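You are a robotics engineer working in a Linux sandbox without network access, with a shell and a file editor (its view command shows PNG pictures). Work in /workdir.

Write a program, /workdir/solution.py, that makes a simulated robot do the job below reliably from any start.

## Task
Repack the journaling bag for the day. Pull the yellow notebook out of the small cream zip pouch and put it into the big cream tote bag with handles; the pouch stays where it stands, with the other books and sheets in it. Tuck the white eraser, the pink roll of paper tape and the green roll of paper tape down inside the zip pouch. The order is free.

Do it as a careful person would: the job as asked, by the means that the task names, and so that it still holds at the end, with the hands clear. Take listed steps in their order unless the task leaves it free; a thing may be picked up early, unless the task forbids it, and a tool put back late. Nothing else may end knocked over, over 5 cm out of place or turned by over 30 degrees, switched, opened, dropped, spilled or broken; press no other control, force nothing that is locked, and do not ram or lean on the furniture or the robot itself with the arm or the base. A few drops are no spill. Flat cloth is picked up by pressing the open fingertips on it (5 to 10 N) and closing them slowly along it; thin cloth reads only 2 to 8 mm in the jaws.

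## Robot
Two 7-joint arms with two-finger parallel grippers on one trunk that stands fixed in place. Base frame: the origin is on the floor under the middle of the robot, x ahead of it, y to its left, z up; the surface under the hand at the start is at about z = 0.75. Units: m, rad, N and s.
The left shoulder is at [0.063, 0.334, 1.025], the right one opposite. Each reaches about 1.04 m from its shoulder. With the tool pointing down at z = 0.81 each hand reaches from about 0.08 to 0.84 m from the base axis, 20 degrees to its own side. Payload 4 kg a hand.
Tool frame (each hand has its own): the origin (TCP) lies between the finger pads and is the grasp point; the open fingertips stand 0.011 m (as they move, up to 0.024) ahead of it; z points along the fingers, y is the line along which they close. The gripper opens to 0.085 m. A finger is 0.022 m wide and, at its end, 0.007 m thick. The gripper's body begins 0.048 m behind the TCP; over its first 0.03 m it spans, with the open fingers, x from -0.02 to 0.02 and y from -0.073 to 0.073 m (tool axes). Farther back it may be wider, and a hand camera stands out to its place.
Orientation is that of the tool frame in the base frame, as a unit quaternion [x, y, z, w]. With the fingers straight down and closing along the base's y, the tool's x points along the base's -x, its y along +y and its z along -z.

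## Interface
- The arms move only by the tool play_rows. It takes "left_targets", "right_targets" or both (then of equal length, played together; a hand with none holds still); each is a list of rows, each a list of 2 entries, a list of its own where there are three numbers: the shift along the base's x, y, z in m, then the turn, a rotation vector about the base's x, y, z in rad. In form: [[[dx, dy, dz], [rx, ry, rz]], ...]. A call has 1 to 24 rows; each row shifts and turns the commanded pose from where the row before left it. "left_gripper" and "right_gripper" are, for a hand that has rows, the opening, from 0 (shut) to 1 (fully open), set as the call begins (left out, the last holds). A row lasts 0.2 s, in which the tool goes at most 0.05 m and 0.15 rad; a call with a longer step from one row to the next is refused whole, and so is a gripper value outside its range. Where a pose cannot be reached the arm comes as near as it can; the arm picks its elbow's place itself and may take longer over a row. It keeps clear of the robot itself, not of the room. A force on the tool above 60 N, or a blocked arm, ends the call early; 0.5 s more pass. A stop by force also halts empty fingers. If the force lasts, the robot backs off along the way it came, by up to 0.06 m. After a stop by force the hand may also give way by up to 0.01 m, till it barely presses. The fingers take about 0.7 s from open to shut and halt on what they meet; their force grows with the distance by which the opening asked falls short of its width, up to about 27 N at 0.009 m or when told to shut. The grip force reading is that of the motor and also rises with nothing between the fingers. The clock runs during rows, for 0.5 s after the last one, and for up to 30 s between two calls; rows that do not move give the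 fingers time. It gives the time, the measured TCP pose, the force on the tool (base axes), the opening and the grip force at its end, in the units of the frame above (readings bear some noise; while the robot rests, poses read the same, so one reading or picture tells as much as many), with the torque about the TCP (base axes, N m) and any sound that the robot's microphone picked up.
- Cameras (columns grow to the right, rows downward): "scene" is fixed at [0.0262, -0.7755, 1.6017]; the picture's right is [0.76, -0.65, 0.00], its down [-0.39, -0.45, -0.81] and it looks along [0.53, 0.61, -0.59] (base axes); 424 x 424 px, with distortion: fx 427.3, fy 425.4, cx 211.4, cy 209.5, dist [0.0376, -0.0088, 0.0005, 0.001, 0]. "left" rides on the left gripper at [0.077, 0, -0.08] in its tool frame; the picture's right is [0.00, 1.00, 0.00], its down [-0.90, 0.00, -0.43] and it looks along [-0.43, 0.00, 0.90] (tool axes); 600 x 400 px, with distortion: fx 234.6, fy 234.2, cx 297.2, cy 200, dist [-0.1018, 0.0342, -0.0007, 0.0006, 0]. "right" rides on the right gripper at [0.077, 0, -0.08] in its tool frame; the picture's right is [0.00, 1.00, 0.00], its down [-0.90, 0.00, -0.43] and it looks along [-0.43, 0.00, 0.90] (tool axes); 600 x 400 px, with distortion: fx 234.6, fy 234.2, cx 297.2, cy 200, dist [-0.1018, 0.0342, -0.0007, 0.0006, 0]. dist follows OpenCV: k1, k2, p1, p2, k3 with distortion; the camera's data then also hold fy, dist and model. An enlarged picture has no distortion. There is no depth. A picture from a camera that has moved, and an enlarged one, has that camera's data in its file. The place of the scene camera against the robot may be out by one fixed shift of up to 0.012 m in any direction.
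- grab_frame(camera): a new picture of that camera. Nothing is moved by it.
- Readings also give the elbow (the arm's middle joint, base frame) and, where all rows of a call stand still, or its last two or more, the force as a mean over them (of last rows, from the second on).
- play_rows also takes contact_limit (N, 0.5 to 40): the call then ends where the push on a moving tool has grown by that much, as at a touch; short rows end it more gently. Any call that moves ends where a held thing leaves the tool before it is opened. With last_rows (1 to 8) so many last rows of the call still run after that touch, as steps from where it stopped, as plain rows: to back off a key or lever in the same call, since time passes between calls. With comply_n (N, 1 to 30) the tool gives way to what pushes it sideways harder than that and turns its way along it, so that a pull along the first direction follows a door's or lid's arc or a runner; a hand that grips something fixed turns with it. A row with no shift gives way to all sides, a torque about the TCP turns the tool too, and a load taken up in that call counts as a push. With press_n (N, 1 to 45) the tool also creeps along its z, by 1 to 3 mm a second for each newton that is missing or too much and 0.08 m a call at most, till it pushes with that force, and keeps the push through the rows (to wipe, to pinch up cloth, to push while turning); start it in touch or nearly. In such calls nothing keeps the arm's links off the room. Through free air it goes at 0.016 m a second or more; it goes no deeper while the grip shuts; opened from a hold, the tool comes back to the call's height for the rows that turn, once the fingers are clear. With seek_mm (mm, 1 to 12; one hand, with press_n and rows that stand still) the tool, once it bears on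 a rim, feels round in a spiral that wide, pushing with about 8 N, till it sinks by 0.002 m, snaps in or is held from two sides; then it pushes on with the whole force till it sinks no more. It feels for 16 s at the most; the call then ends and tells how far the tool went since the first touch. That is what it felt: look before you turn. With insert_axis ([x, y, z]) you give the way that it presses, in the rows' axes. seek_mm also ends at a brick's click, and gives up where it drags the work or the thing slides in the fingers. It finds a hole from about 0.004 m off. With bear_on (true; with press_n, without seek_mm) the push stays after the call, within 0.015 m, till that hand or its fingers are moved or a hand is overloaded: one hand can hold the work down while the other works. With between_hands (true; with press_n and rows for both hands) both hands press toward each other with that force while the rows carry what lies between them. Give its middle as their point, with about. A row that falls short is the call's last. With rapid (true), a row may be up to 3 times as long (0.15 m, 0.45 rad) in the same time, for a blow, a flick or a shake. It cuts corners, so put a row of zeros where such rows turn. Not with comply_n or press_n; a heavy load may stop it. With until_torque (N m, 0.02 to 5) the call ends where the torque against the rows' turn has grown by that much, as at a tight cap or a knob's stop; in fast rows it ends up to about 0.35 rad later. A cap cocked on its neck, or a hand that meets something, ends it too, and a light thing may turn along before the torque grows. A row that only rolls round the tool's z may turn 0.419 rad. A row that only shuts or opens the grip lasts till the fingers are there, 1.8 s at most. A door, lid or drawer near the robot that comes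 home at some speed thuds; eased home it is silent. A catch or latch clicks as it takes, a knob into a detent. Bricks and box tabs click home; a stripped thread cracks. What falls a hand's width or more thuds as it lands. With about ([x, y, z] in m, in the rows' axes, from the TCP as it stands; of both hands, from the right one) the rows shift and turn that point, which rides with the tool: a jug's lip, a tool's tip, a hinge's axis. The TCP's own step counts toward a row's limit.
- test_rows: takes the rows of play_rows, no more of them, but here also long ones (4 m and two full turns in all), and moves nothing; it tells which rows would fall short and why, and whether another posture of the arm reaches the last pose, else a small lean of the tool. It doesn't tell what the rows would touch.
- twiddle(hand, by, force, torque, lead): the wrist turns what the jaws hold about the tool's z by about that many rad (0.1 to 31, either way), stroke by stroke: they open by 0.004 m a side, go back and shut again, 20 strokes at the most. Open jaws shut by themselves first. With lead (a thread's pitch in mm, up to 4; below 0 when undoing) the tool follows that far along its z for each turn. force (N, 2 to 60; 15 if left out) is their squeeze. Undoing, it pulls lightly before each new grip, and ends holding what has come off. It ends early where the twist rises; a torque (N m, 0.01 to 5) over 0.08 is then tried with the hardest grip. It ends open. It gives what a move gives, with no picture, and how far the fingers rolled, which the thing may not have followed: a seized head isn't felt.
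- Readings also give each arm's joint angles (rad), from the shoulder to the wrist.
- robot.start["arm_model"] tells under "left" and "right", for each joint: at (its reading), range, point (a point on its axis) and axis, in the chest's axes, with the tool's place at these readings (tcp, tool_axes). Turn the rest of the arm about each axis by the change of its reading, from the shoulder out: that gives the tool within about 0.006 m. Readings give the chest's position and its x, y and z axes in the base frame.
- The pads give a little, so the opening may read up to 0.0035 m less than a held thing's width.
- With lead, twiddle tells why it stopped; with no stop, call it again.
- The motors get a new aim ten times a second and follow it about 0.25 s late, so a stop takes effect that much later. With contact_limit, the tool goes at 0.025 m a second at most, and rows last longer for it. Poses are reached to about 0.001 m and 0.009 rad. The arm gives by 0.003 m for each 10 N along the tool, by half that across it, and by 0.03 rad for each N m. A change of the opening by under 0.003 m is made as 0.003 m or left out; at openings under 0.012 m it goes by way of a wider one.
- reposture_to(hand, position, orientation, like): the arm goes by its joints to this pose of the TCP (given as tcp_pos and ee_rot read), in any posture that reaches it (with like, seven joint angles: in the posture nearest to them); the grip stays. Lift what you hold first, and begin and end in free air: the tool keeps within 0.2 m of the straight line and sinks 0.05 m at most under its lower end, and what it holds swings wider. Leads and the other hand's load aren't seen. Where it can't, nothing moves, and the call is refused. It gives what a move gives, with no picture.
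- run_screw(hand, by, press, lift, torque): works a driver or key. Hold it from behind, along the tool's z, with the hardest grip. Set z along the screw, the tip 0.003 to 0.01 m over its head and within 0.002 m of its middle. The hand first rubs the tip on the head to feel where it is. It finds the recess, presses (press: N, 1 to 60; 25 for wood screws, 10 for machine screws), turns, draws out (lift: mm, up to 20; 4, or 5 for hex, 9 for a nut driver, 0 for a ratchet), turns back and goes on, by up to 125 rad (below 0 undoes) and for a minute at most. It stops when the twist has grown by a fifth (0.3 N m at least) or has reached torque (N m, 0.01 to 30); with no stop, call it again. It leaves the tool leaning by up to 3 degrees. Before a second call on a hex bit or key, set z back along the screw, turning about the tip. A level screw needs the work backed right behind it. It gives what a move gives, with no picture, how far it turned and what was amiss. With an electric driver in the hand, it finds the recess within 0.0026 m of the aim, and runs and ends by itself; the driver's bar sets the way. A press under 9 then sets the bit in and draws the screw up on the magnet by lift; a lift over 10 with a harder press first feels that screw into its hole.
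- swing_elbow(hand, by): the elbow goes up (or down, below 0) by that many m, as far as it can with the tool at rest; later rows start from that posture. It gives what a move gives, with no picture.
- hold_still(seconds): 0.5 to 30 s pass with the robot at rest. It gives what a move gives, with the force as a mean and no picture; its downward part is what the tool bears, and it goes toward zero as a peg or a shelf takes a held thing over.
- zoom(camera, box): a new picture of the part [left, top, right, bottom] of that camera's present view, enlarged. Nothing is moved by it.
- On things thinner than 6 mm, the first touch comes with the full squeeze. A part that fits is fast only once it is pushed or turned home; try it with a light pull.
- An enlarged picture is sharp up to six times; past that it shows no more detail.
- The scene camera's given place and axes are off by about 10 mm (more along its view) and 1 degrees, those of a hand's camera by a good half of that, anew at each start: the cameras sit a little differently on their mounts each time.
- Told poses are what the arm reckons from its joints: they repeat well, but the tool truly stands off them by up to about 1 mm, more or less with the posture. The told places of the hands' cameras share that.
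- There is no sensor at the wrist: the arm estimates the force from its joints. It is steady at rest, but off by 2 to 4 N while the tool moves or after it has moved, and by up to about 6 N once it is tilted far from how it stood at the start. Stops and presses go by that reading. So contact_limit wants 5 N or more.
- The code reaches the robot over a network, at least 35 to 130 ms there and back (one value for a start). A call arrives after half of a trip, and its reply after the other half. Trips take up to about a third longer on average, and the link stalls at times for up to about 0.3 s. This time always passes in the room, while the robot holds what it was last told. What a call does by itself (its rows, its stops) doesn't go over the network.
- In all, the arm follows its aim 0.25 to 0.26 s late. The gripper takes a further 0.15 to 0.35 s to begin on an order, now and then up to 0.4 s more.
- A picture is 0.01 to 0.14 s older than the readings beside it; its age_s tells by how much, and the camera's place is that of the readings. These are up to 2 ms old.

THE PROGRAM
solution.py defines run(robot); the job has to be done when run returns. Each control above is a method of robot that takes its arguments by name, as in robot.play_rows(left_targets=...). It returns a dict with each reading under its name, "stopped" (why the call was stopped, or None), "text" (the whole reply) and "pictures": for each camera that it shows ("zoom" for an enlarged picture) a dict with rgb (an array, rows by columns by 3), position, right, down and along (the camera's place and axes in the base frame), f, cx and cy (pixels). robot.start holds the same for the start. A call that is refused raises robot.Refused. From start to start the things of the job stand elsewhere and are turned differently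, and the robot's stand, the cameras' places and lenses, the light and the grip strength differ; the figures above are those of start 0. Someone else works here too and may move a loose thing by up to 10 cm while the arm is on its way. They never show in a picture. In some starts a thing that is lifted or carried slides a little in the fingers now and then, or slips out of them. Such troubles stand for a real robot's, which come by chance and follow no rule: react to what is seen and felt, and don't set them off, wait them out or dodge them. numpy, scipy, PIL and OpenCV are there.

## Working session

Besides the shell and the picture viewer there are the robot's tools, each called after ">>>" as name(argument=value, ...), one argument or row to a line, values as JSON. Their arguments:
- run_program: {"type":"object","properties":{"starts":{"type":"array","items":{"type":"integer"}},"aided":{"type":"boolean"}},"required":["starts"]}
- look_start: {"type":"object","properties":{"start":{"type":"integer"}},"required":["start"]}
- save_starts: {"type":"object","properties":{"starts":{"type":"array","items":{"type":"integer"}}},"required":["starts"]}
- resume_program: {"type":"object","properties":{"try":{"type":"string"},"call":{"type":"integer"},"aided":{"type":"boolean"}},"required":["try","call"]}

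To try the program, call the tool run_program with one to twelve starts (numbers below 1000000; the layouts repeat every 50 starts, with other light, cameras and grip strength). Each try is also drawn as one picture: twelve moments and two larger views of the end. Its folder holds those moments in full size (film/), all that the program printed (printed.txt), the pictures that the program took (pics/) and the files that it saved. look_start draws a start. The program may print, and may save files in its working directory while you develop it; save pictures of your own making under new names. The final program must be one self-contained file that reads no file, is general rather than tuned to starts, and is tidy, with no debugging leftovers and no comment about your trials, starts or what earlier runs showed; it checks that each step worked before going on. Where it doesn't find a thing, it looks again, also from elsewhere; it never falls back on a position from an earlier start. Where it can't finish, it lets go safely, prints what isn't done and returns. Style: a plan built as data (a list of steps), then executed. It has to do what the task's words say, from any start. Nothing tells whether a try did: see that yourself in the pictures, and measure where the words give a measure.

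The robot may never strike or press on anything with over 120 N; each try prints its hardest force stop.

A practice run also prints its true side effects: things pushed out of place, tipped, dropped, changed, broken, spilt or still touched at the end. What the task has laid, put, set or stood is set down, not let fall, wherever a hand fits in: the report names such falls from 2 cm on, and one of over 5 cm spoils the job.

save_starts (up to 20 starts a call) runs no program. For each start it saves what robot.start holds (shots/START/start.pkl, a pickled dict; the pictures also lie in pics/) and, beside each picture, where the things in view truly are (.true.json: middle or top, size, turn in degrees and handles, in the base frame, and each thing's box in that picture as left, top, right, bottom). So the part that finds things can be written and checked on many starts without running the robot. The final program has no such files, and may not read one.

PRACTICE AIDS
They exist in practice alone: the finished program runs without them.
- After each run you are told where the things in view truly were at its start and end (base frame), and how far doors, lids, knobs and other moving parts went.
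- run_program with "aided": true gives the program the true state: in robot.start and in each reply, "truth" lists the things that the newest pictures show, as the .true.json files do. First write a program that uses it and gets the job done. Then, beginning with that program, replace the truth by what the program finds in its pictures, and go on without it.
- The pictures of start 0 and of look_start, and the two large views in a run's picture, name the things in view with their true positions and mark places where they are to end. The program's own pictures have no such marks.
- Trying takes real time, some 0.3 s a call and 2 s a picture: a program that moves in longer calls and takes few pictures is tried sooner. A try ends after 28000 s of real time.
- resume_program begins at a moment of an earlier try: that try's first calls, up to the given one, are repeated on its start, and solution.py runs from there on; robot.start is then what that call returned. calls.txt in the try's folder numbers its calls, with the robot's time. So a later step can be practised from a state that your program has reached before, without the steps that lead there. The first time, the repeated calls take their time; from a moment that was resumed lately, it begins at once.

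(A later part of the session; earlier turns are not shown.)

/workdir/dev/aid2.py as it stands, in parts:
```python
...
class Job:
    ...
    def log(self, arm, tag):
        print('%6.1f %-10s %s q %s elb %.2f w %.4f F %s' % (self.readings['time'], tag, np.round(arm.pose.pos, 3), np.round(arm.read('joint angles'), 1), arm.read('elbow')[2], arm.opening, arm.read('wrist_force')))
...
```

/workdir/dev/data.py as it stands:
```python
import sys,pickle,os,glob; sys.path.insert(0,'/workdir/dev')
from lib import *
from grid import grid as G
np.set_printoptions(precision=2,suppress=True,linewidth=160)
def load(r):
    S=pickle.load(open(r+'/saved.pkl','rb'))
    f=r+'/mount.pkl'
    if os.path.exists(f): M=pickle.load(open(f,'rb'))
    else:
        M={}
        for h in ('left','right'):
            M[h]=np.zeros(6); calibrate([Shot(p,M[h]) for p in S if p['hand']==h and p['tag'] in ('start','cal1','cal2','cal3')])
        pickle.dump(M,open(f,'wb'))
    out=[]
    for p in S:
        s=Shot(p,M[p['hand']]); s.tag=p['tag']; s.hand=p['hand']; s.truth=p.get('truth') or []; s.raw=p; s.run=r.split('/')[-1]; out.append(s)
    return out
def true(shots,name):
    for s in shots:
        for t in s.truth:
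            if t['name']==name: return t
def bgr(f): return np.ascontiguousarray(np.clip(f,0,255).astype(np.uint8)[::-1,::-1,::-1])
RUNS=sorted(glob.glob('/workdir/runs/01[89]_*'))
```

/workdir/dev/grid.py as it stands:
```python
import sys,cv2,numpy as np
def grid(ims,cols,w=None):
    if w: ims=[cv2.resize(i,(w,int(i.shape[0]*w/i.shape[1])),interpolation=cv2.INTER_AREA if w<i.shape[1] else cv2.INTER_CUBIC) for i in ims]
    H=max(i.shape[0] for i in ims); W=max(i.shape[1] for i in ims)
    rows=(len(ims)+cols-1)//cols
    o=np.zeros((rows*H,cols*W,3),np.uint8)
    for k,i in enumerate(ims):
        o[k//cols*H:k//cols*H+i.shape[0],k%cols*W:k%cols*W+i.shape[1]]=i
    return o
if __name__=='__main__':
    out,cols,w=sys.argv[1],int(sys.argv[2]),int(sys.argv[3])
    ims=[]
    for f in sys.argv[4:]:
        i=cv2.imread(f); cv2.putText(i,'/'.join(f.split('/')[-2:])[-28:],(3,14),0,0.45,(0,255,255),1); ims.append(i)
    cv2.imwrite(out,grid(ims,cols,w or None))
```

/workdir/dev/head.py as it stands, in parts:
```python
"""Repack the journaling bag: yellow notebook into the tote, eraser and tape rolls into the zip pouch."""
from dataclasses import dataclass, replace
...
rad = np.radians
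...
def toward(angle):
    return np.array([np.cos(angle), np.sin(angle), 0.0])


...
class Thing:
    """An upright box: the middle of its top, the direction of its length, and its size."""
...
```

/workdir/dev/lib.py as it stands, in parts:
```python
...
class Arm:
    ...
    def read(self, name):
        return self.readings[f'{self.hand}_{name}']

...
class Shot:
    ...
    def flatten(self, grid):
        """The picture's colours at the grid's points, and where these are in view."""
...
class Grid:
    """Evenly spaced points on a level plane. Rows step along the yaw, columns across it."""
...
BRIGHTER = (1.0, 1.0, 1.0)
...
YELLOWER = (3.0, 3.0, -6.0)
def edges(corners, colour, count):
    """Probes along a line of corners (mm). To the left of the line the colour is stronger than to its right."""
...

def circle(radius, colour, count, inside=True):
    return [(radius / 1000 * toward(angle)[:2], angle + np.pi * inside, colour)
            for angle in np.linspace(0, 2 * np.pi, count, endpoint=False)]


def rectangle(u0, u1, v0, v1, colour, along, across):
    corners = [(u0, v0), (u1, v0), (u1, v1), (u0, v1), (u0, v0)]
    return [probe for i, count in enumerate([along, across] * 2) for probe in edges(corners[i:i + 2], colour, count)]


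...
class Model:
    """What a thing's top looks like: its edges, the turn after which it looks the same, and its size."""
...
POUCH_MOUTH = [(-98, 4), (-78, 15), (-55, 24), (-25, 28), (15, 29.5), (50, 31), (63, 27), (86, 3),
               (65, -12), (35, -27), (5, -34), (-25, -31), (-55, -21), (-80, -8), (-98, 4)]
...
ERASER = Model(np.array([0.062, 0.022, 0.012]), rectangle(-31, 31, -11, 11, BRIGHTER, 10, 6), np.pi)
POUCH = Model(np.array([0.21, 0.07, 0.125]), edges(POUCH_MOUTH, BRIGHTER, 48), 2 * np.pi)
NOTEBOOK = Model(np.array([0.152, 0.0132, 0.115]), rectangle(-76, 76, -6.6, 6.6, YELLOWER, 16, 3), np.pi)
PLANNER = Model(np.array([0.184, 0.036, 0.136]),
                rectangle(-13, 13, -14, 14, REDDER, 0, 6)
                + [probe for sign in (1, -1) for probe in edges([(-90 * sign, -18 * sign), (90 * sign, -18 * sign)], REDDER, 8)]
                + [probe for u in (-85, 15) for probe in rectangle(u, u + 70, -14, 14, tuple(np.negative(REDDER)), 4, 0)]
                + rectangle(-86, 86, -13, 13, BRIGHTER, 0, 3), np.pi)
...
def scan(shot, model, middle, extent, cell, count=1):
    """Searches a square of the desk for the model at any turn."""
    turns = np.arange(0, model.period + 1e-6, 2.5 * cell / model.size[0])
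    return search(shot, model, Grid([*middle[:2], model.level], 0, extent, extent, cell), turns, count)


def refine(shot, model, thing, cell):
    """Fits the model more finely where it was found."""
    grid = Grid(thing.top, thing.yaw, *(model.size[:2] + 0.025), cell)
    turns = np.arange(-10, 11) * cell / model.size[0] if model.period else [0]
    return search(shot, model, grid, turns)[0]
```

View /workdir/v/a.png

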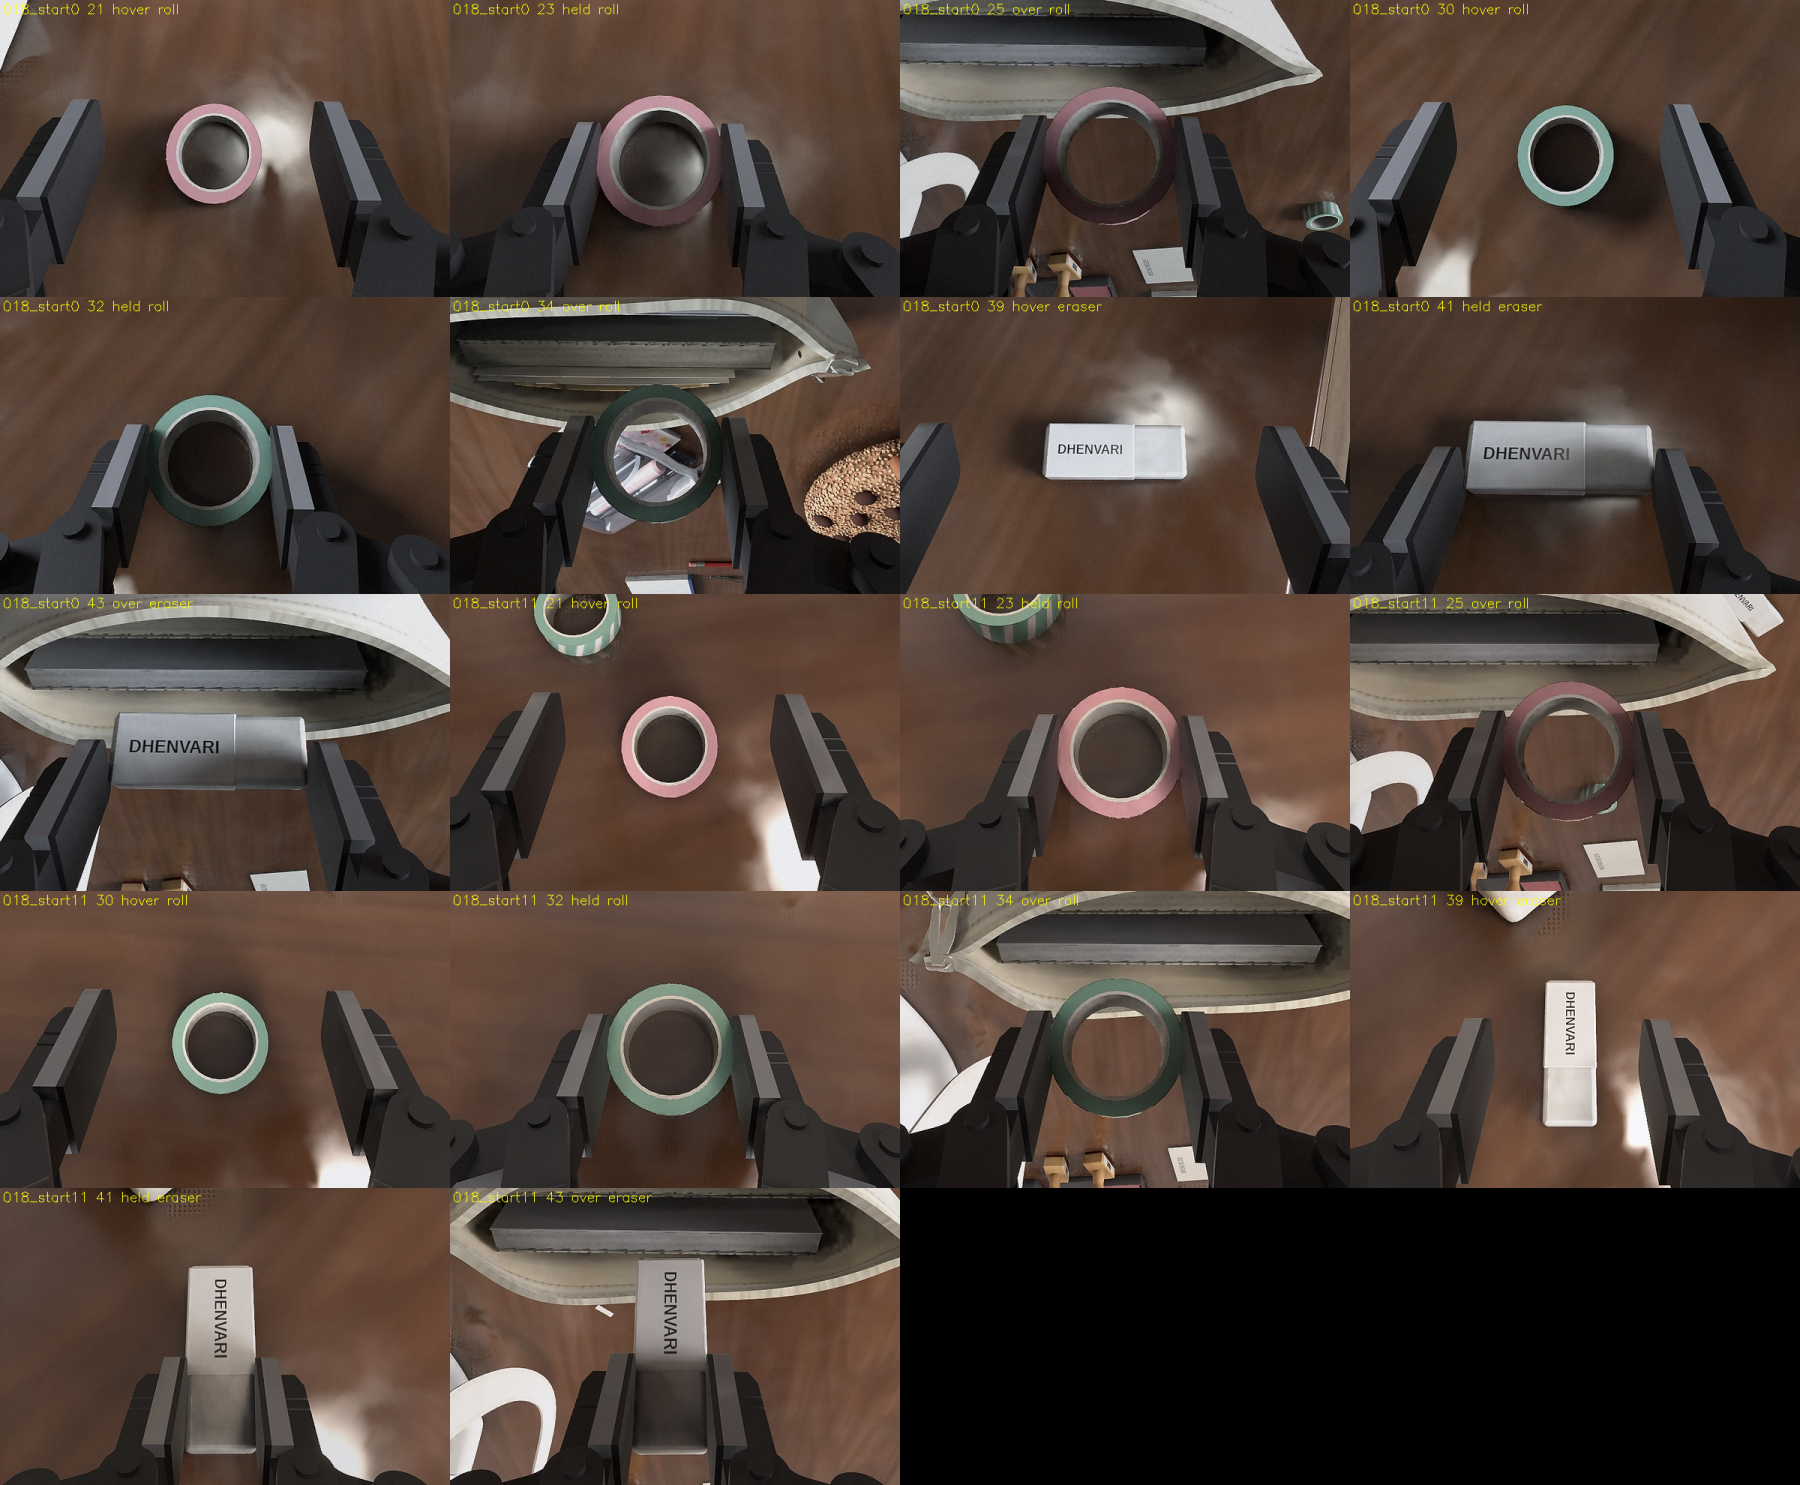

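```bash
cd /workdir/dev; cat > t11.py <<'E'
from data import *
ims=[]
for r in RUNS[4:10]:
    S=load(r); p=np.array(true(S,'canvas zip pouch')['centre'])
    for s in S:
        if s.tag in ('cal2','cal3','pouch','pouch_full'):
            g=Grid([p[0],p[1],0.875],rad(-7.6),0.26,0.14,0.0008)
            f,seen=s.flatten(g); i=bgr(f*seen[...,None])
            for pt,n,c in POUCH.probes:
                rr,cc=g.half-pt/g.cell
                cv2.circle(i,(int(cc),int(rr)),1,(0,0,255),-1)
            ims.append(i)
cv2.imwrite('../v/a.png',G(ims,12))
E
python t11.py
```

```text
(no output)
```

View /workdir/v/a.png

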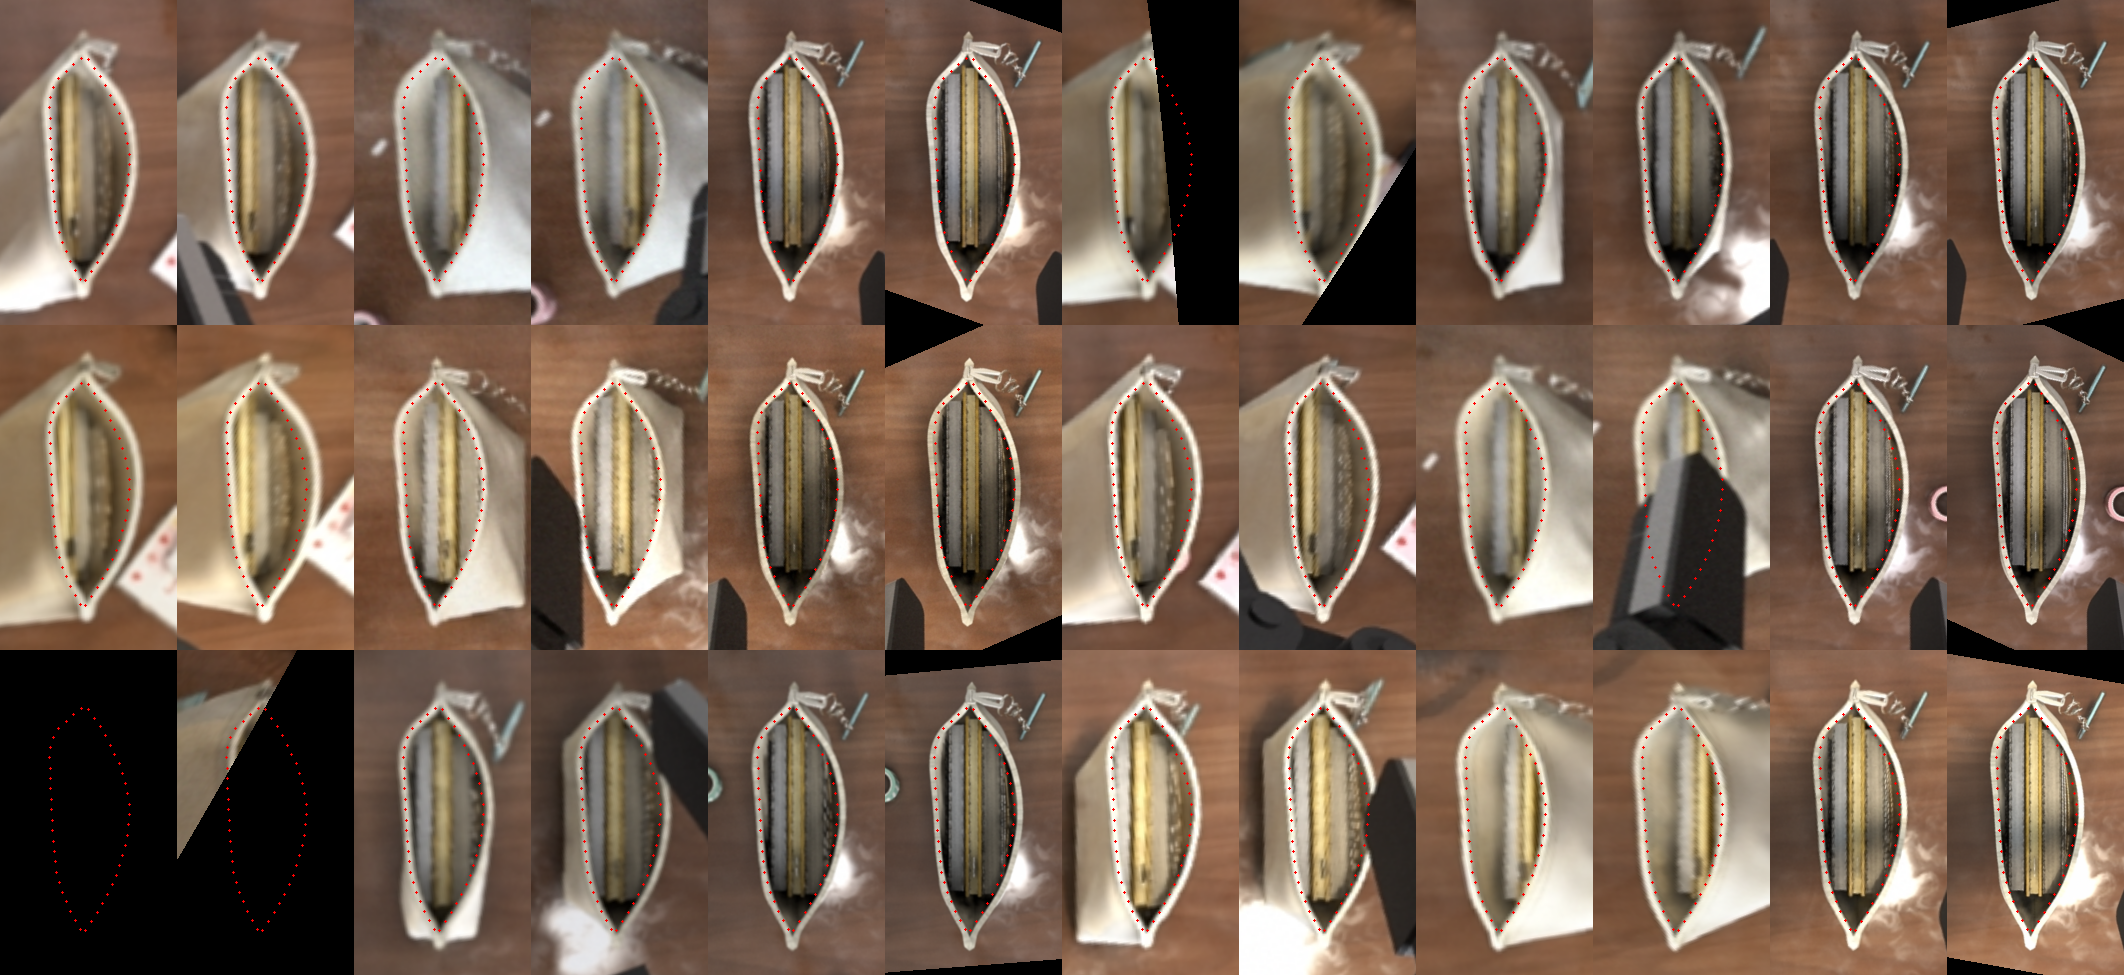

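```bash
cd /workdir/dev; cat > t12.py <<'E'
from data import *
import time
def allt(S,name):
    o=[]
    for s in S[:12]:
        for t in s.truth:
            if t['name']==name and all(np.linalg.norm(np.subtract(t['centre'],q)[:2])>0.02 for q in o): o.append(np.array(t['centre']))
    return o
inner=edges(POUCH_MOUTH,BRIGHTER,32)
outer=[(p+0.0065*toward(n)[:2],n+np.pi,c) for p,n,c in inner]
P2=Model(POUCH.size,inner+outer,2*np.pi)
P3=Model(POUCH.size,inner+outer+rectangle(-70,82,-5.5,7.7,YELLOWER,12,0),2*np.pi)
for r in RUNS[4:]:
    S=load(r); line=r[-9:]
    for name,model,tags,cell in [('canvas zip pouch',P2,('cal2','cal3'),0.0025),('canvas zip pouch',P3,('cal2','cal3'),0.0025),('yellow notebook',NOTEBOOK,('cal2','cal3'),0.0025)]:
        T=allt(S,name); t0=time.time(); hit=[[] for _ in T]; bad=0
        for s in S:
            if s.tag in tags:
                for sc,th in scan(s,model,s.place+[0.2*(s.tag=='cal3'),0,0],1.1,cell,4):
                    d=[np.linalg.norm((th.top-t)[:2]) for t in T]
                    if min(d)<0.025: hit[int(np.argmin(d))].append(round(float(sc),2))
                    elif sc>bad: bad=sc; where=th.top[:2]-allt(S,'canvas zip pouch')[0][:2]*[0,1]
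        line+=f' | {hit} bad {bad:.2f} {where} {time.time()-t0:.0f}s'
    print(line)
E
python t12.py
```

```text
_start101 | [[0.72, 0.73, 0.54, 0.64, 0.36]] bad 0.39 [0.88 0.18] 11s | [[0.41, 0.43, 0.27, 0.24, 0.38]] bad 0.32 [ 0.68 -0.01] 14s | [[0.64, 0.67, 0.62, 0.64]] bad 0.61 [0.87 0.21] 3s
_start102 | [[0.44, 0.73, 0.87]] bad 0.42 [ 0.65 -0.  ] 10s | [[0.32, 0.68, 0.84]] bad 0.29 [0.82 0.73] 12s | [[0.74, 0.76]] bad 0.55 [1.05 0.66] 3s
_start107 | [[0.67, 0.65, 0.66, 0.68]] bad 0.41 [0.84 0.22] 10s | [[0.44, 0.4, 0.48, 0.6]] bad 0.38 [ 0.64 -0.  ] 13s | [[0.58, 0.54, 0.72, 0.7]] bad 0.66 [0.82 0.16] 2s
_start108 | [[0.75, 0.78, 0.61, 0.33]] bad 0.39 [0.83 0.2 ] 9s | [[0.4, 0.41, 0.32, 0.25]] bad 0.32 [ 0.65 -0.08] 13s | [[0.61, 0.6, 0.65]] bad 0.62 [0.82 0.21] 3s
_start109 | [[0.79, 0.74]] bad 0.38 [0.64 0.01] 10s | [[0.76, 0.61]] bad 0.31 [0.78 0.21] 13s | [[0.7, 0.7]] bad 0.61 [1.04 0.57] 2s
_start113 | [[0.69, 0.61, 0.62, 0.63]] bad 0.32 [1.   0.07] 10s | [[0.57, 0.5, 0.39, 0.35]] bad 0.27 [0.95 0.2 ] 12s | [[0.68, 0.69, 0.58, 0.55, 0.49, 0.61]] bad 0.61 [1.04 0.58] 2s
_start115 | [[0.48, 0.78, 0.82, 0.44]] bad 0.46 [ 0.65 -0.  ] 9s | [[0.33, 0.76, 0.77]] bad 0.28 [0.95 0.2 ] 12s | [[0.53, 0.71, 0.77, 0.61]] bad 0.60 [0.96 0.65] 3s
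_start131 | [[0.8, 0.83, 0.46]] bad 0.44 [ 0.64 -0.  ] 9s | [[0.71, 0.79, 0.38]] bad 0.28 [0.95 0.19] 12s | [[0.69, 0.73, 0.48]] bad 0.56 [0.88 0.44] 3s
_start133 | [[0.79, 0.84, 0.68, 0.75, 0.42]] bad 0.46 [0.65 0.01] 9s | [[0.62, 0.67, 0.5, 0.45]] bad 0.34 [0.65 0.01] 14s | [[0.68, 0.75, 0.51, 0.51, 0.56, 0.53]] bad 0.65 [1.05 0.59] 3s
_start134 | [[0.63, 0.66, 0.69, 0.53]] bad 0.44 [0.84 0.22] 9s | [[0.39, 0.39, 0.49, 0.53]] bad 0.44 [ 0.64 -0.  ] 12s | [[0.56, 0.56, 0.73, 0.68]] bad 0.55 [0.95 0.18] 3s
_start143 | [[0.82, 0.81, 0.52]] bad 0.42 [ 0.65 -0.  ] 10s | [[0.72, 0.79, 0.39]] bad 0.27 [ 0.98 -0.92] 15s | [[0.72, 0.73]] bad 0.56 [0.96 0.54] 3s
_start147 | [[0.79, 0.79, 0.67, 0.48]] bad 0.40 [0.83 0.2 ] 11s | [[0.44, 0.44, 0.36, 0.27, 0.35]] bad 0.32 [ 0.65 -0.08] 13s | [[0.61, 0.6, 0.69]] bad 0.70 [0.81 0.21] 3s
```

```bash
cd /workdir/dev; python - <<'E'
import re
s=open('find.py').read()
s=s.replace("""POUCH = Model(np.array([0.21, 0.07, 0.125]), edges(POUCH_MOUTH, BRIGHTER, 48), 2 * np.pi)""","""POUCH = Model(np.array([0.21, 0.07, 0.125]), band(edges(POUCH_MOUTH, BRIGHTER, 32), 6.5), 2 * np.pi)""")
s=s.replace('''def circle(''','''def band(probes, width):
    """The probes, with a second line of them where a stripe of that width (mm) ends."""
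    return probes + [(point + width / 1000 * toward(normal)[:2], normal + np.pi, colour) for point, normal, colour in probes]


def circle(''')
open('find.py','w').write(s)
E
cat head.py arm.py cam.py find.py > lib.py
cat >> data.py <<'E'
def allt(S,name):
    o=[]
    for s in S[:12]:
        for t in s.truth:
            if t['name']==name and all(np.linalg.norm(np.subtract(t['centre'],q)[:2])>0.02 for q in o): o.append(np.array(t['centre']))
    return o
E
cat > t13.py <<'E'
from data import *
ims=[]
for r in RUNS[4:]:
    S=load(r); T=allt(S,'eraser')[0]; c=[]
    for s in S:
        if s.tag in ('start','cal1','cal2','cal3'):
            for sc,th in scan(s,ERASER,s.place+[0.2*(s.tag=='cal3'),0,0],1.1,0.002,4):
                c.append((sc,np.linalg.norm((th.top-T)[:2])<0.02,s,th))
    c.sort(key=lambda x:-x[0])
    for sc,ok,s,th in c[:14]:
        f,seen=s.flatten(Grid(th.top,th.yaw,0.1,0.07,0.0007)); i=bgr(f)
        cv2.putText(i,'%.2f %s'%(sc,s.tag),(2,12),0,0.42,(0,255,0) if ok else (0,0,255),1); ims.append(i)
cv2.imwrite('../v/a.png',G(ims,14))
E
python t13.py
```

```text
(no output)
```

View /workdir/v/a.png

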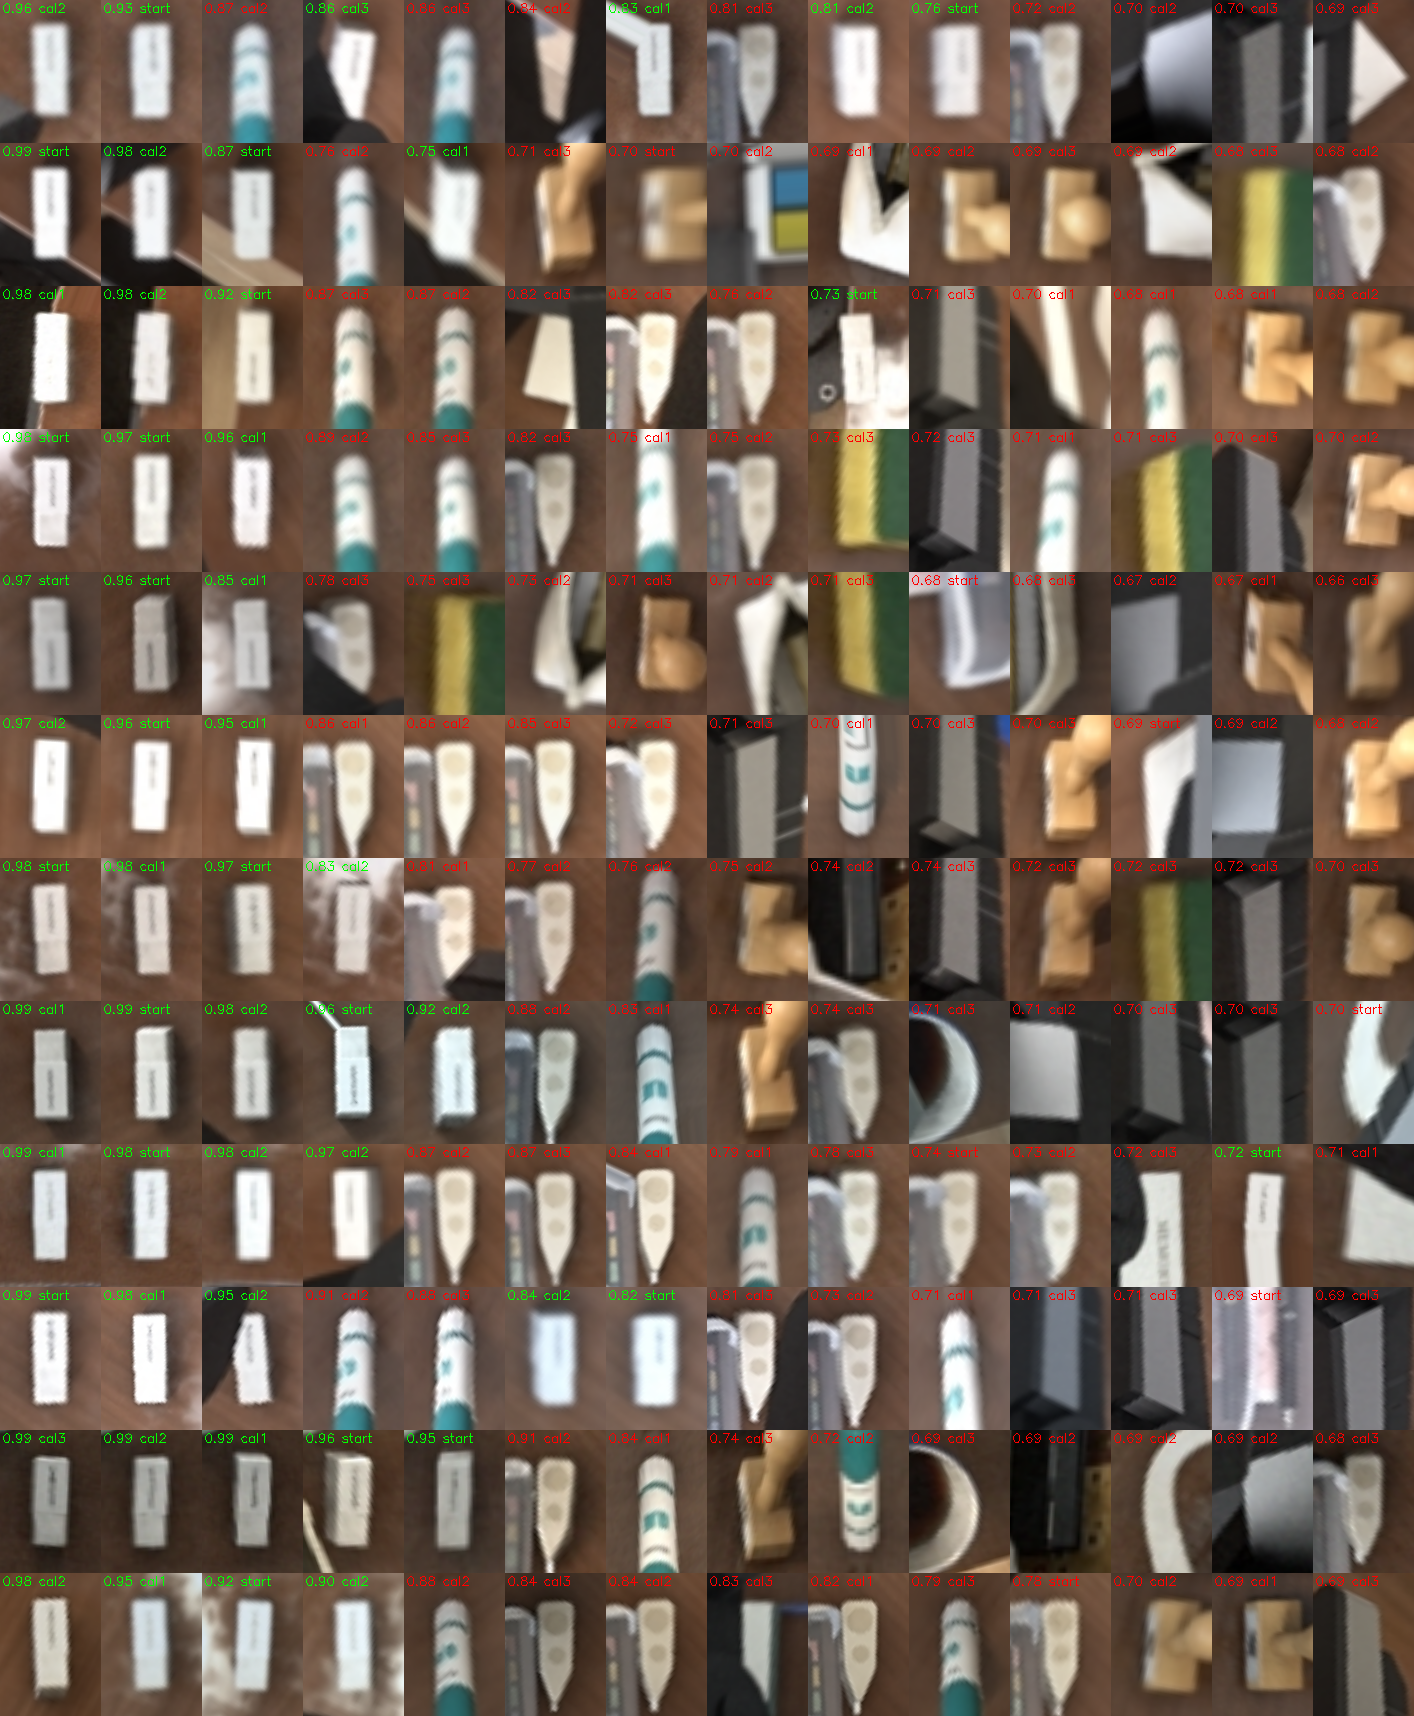

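```bash
cd /workdir/dev; cat > t14.py <<'E'
from data import *
ims=[]
for r in RUNS[:4]:
    S=load(r); p=np.array(true(S,'canvas zip pouch')['centre'])
    for s in S:
        if s.tag in ('slot','pouch'):
            th=Thing(np.array([p[0]+0.003,p[1]-0.002,POUCH.level]),rad(-5),POUCH.size)
            sc,th=refine(s,POUCH,th,0.001)
            sc,th=refine(s,POUCH,th,0.0005)
            line='%s %s pouch %.2f %s %.1f'%(r[-8:],s.tag,sc,((th.top-p)*1e3)[:2],np.degrees(th.yaw))
            if s.tag=='pouch':
                sc,b=refine(s,NOTEBOOK,Thing(np.array([*th.top[:2],NOTEBOOK.level]),th.yaw,NOTEBOOK.size),0.0005)
                line+=' book %.2f %s %.1f'%(sc,((b.top-p)*1e3)[:2],np.degrees(b.yaw))
            print(line, (s.place-p)*1e3)
            g=Grid([*th.top[:2],0.855],th.yaw,0.2,0.08,0.0004)
            f,seen=s.flatten(g); i=bgr(255*(f/255)**0.6)
            prof=np.log(np.median(f[150:350].mean(-1),0)+5)[::-1]
            pts=np.stack([np.arange(len(prof)),480-(prof-2)*40],1).astype(np.int32)
            cv2.polylines(i,[pts],False,(0,255,0)); cv2.line(i,(100,0),(100,30),(0,0,255)); ims.append(i)
cv2.imwrite('../v/a.png',G(ims,8))
E
python t14.py
```

```text
8_start0 pouch pouch 0.52 [-0.56 -2.21] -8.0 book 0.82 [3.89 0.7 ] -7.6 [  2.15  -7.1  283.25]
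8_start0 slot pouch 0.43 [ 0.29 -3.39] -9.1 [  2.25  -7.9  282.24]
8_start0 slot pouch 0.42 [ 2.83 -3.63] -9.1 [  2.15  -5.5  282.15]
8_start0 slot pouch 0.39 [ 1.36 -2.98] -9.0 [  2.46  -6.8  281.58]
8_start0 slot pouch 0.55 [-0.62 -2.66] -8.7 [  1.93  -6.4  282.25]
_start11 pouch pouch 0.52 [ 1.5  -1.89] -8.0 book 0.79 [6.45 0.95] -7.6 [  4.33  -3.56 284.43]
_start11 slot pouch 0.46 [ 1.43 -2.44] -8.1 [  4.75  -1.84 284.52]
_start11 slot pouch 0.49 [ 1.93 -2.45] -8.1 [  4.62  -2.87 284.63]
_start11 slot pouch 0.45 [ 0.51 -1.8 ] -8.3 [  2.71  -1.26 285.15]
_start11 slot pouch 0.48 [ 1.   -1.87] -8.3 [  3.74  -1.84 285.43]
_start35 pouch pouch 0.61 [ 1.57 -1.4 ] -8.0 book 0.74 [7.01 1.37] -7.8 [ -2.08  -1.63 277.25]
_start35 slot pouch 0.46 [ 1.43 -2.44] -8.3 [ -2.37  -0.71 277.24]
_start35 slot pouch 0.54 [ 1.5  -1.89] -8.4 [ -1.41  -0.16 278.47]
8_start4 pouch pouch 0.62 [-1.41 -1.04] -8.1 book 0.72 [5.03 1.57] -7.8 [ -6.64   5.99 278.63]
8_start4 slot pouch 0.59 [-1.06 -2.19] -9.1 [ -6.46   4.58 277.85]
8_start4 slot pouch 0.57 [-1.98 -1.52] -8.3 [ -5.98   5.04 278.77]
```

View /workdir/v/a.png

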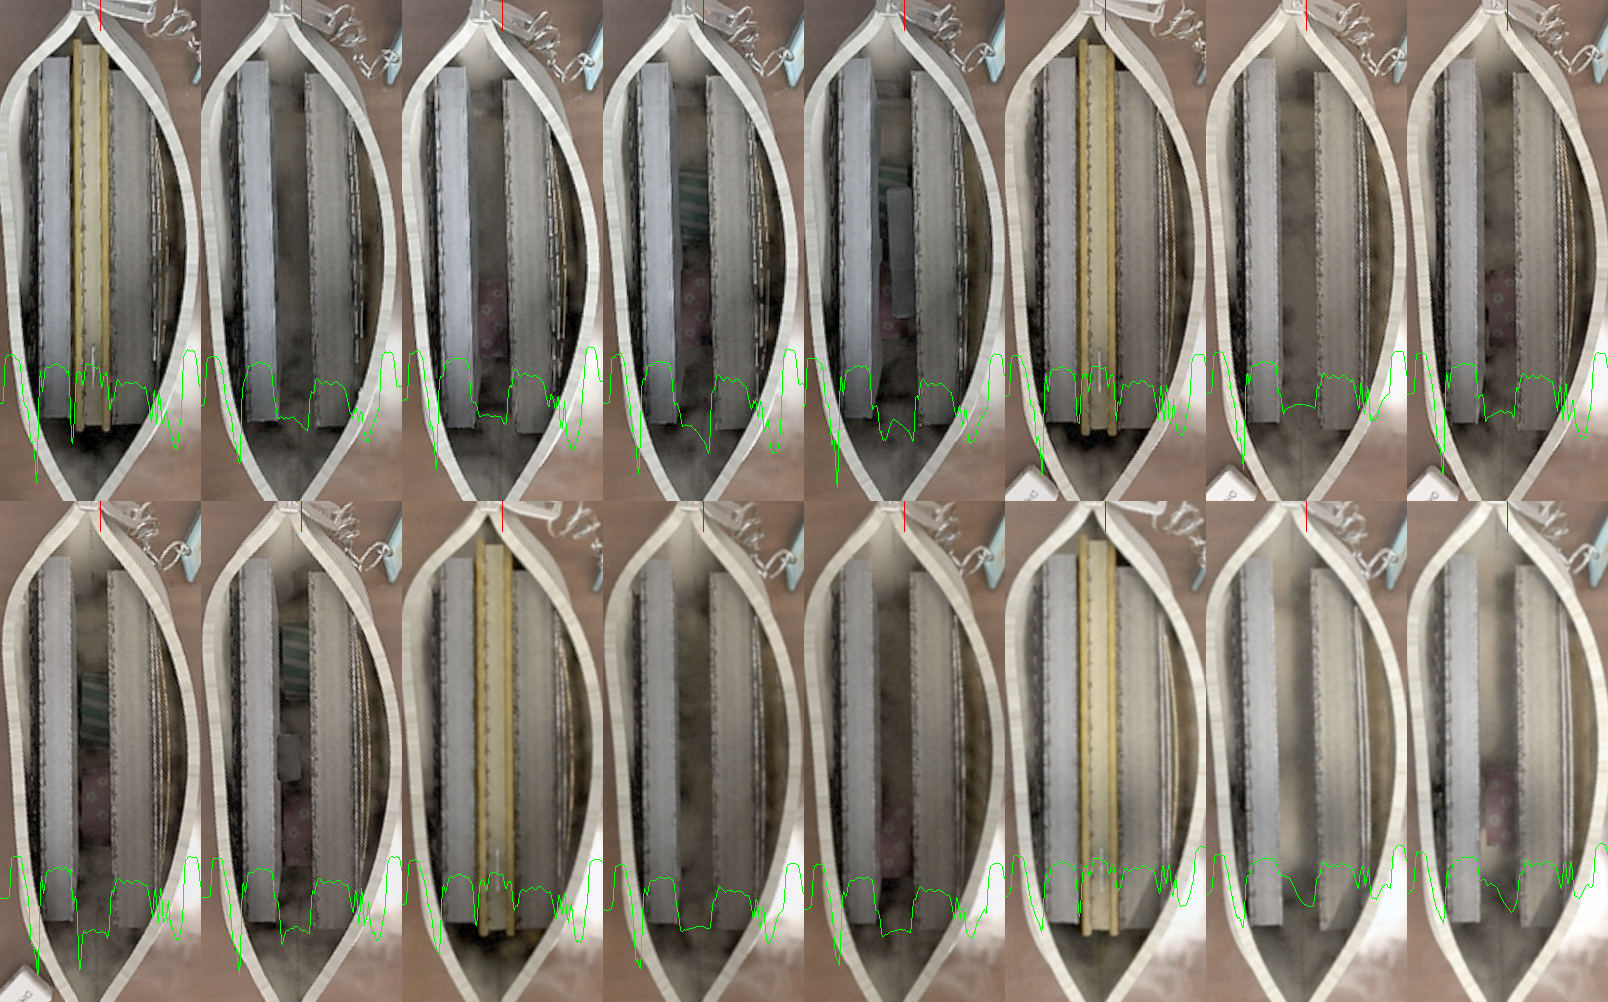

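```bash
cd /workdir/dev; cat > t15.py <<'E'
from data import *
acc=[];
for r in RUNS:
    S=load(r); p=np.array(true(S,'canvas zip pouch')['centre'])
    s=[s for s in S if s.tag=='pouch_full'][0]
    sc,b=refine(s,NOTEBOOK,Thing(np.array([p[0]+0.005,p[1],NOTEBOOK.level]),rad(-7),NOTEBOOK.size),0.0005)
    print(r[-8:],'%.2f'%sc,((b.top-p)*1e3)[:2],np.degrees(b.yaw).round(1), ((s.place-p)*1e3)[:2])
    g=Grid([*(b.top-toward(rad(-7.6))*0.006-toward(rad(82.4))*0.0018)[:2],0.875],rad(-7.6),0.24,0.1,0.0004)
    f,seen=s.flatten(g); acc.append(f/f.mean())
m=np.mean(acc,0); lev=m.mean(-1)
# trace the ridge of the rim
from scipy import ndimage as N
rid=N.gaussian_filter(lev,4)
out=[]
for side in (1,-1):
    pts=[]
    for u in range(-105,96,10):
        row=int(g.half[0]+u/0.4); prof=rid[row]; v=(np.arange(len(prof))-g.half[1])*0.4
        ok=(v*side>max(0,min(u+90,80-u)*0.35) if -60<u<50 else v*side>-3)
        ok&=abs(v)<(40 if -60<u<50 else 20 if u<-80 or u>70 else 34)
        if -60<u<50: ok&=v*side>18
        k=np.argmax(np.where(ok,prof,0)); pts.append((u,round(v[k],1)))
    print([(a,float(b)) for a,b in pts]); out+=pts
i=bgr(m*90)
for u,v in out: cv2.circle(i,(int(g.half[1]-v/0.4),int(g.half[0]-u/0.4)),2,(0,0,255),-1)
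ims=[cv2.resize(i,None,fx=1.3,fy=1.3)]
ims2=[]
for r in RUNS:
    S=load(r); p=np.array(true(S,'canvas tote bag')['centre'])
    for s in S:
        if s.tag in ('tote','tote after'):
            sc,th=scan(s,PLANNER,p+[0.02,0.01,0],0.3,0.002)[0]
            sc2,th=refine(s,PLANNER,th,0.001)
            l='%s %s %.2f %.2f %s %.1f'%(r[-8:],s.tag,sc,sc2,((th.top-p)*1e3)[:2],np.degrees(th.yaw))
            sc,b=scan(s,NOTEBOOK,p+[-0.04,0,0],0.22,0.0015)[0]
            print(l,' book %.2f %s %.1f'%(sc,((b.top-p)*1e3)[:2],np.degrees(b.yaw)), ((s.place-p)*1e3))
            if r in RUNS[:4]: ims2.append(bgr(s.flatten(Grid([p[0]-0.02,p[1],0.865],0,0.26,0.3,0.0007))[0]))
a=G(ims2,4)
cv2.imwrite('../v/a.png',np.hstack([cv2.resize(ims[0],(int(ims[0].shape[1]*a.shape[0]/ims[0].shape[0]),a.shape[0])),a]))
E
python t15.py
```

```text
8_start0 0.62 [6.67 1.31] -7.8 [ 2.15 -7.1 ]
_start11 0.64 [8.72 1.56] -7.9 [ 4.33 -3.66]
_start35 0.62 [7.23 1.74] -7.8 [-2.18 -1.63]
8_start4 0.60 [5.74 1.92] -7.8 [-6.64  5.99]
start101 0.57 [6.36 2.86] -7.8 [1.59 0.47]
start102 0.58 [5.06 0.5 ] -7.8 [-1.21 -1.8 ]
start107 0.59 [5.37 2.98] -7.8 [-4.73 -0.3 ]
start108 0.64 [7.05 0.25] -8.1 [-1.63  4.1 ]
start109 0.65 [4.56 0.56] -7.8 [-3.89 -5.31]
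start113 0.66 [5.74 1.92] -8.1 [-4.33  0.54]
start115 0.63 [6.67 1.31] -7.8 [0.41 1.14]
start131 0.65 [6.67 1.31] -7.6 [ 4.25 -0.4 ]
start133 0.61 [6.92 3.29] -7.8 [2.32 3.41]
start134 0.69 [5.24 1.99] -7.8 [-2.77  3.58]
start143 0.67 [6.11 0.87] -7.6 [-1.89 -2.71]
start147 0.61 [6.3  2.36] -8.1 [-0.3  -1.18]
[(-105, 4.0), (-95, 7.6), (-85, 12.8), (-75, 18.4), (-65, 22.8), (-55, 25.2), (-45, 26.8), (-35, 28.0), (-25, 28.8), (-15, 29.2), (-5, 30.0), (5, 30.4), (15, 31.2), (25, 32.0), (35, 32.8), (45, 32.0), (55, 30.0), (65, 26.0), (75, 16.4), (85, 7.2), (95, -1.6)]
[(-105, 2.8), (-95, -1.2), (-85, -7.6), (-75, -15.2), (-65, -24.8), (-55, -34.0), (-45, -34.8), (-35, -36.4), (-25, -36.0), (-15, -36.4), (-5, -37.2), (5, -37.2), (15, -36.4), (25, -34.8), (35, -32.4), (45, -28.8), (55, -23.6), (65, -16.4), (75, -8.0), (85, -1.2), (95, -1.6)]
8_start0 tote 0.78 0.79 [5.   4.01] 90.0  book 0.48 [-19.   0.] 90.5 [-35.18  -5.96 348.19]
8_start0 tote after 0.79 0.79 [4.99 5.01] 90.0  book 0.62 [-43.  -9.] 90.5 [-36.    -5.37 348.09]
_start11 tote 0.75 0.68 [6.01 5.  ] 91.2  book 0.55 [-13.  15.] 89.1 [-122.45  -35.95  349.79]
_start11 tote after 0.76 0.68 [6.01 5.  ] 91.2  book 0.73 [-56.5  -3. ] 90.5 [-121.42  -35.9   352.11]
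_start35 tote 0.77 0.78 [6.01 5.  ] 90.6  book 0.61 [-13.  18.] 87.6 [-66.16 -11.06 341.29]
_start35 tote after 0.77 0.78 [6.01 5.  ] 90.6  book 0.75 [-46.   -7.5] 91.9 [-65.97 -10.49 342.19]
8_start4 tote 0.81 0.84 [4. 6.] 90.0  book 0.49 [-14.5  -4.5] 90.5 [-44.64   1.21 339.7 ]
8_start4 tote after 0.81 0.85 [4. 6.] 90.0  book 0.78 [-64.    4.5] 90.5 [-43.52   0.48 339.81]
start101 tote 0.78 0.80 [4. 8.] 90.6  book 0.61 [-16.    7.5] 87.6 [-69.96   1.78 365.87]
start102 tote 0.79 0.79 [4. 4.] 90.6  book 0.65 [-16.   3.] 87.6 [-72.65  -1.58 367.18]
start107 tote 0.77 0.78 [4.01 7.  ] 90.3  book 0.65 [-16.   6.] 87.6 [-70.66   3.   360.52]
start108 tote 0.76 0.76 [5.99 5.  ] 90.6  book 0.65 [-14.5   4.5] 87.6 [-73.62   5.71 367.93]
start109 tote 0.75 0.79 [3.99 5.  ] 90.0  book 0.61 [-16.    7.5] 87.6 [-70.93  -5.57 363.34]
start113 tote 0.79 0.84 [5.   6.01] 90.0  book 0.60 [-16.  -3.] 89.1 [-73.94  -0.53 364.56]
start115 tote 0.75 0.78 [5.   6.01] 90.6  book 0.62 [-14.5  16.5] 87.6 [-73.55   0.63 372.06]
start131 tote 0.80 0.81 [5.01 5.01] 90.6  book 0.57 [-14.5   7.5] 87.6 [-67.43  -0.28 372.55]
start133 tote 0.81 0.84 [6. 8.] 90.6  book 0.62 [-13.  12.] 87.6 [-68.96   4.31 366.08]
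start134 tote 0.82 0.81 [4.01 5.  ] 90.0  book 0.61 [-16.   13.5] 87.6 [-73.51   4.36 367.49]
start143 tote 0.77 0.80 [4.99 4.99] 90.6  book 0.61 [-13.  15.] 87.6 [-69.77  -4.58 363.8 ]
start147 tote 0.76 0.82 [5.   6.01] 90.0  book 0.62 [-14.5   6. ] 87.6 [-69.51  -0.7  364.6 ]
```

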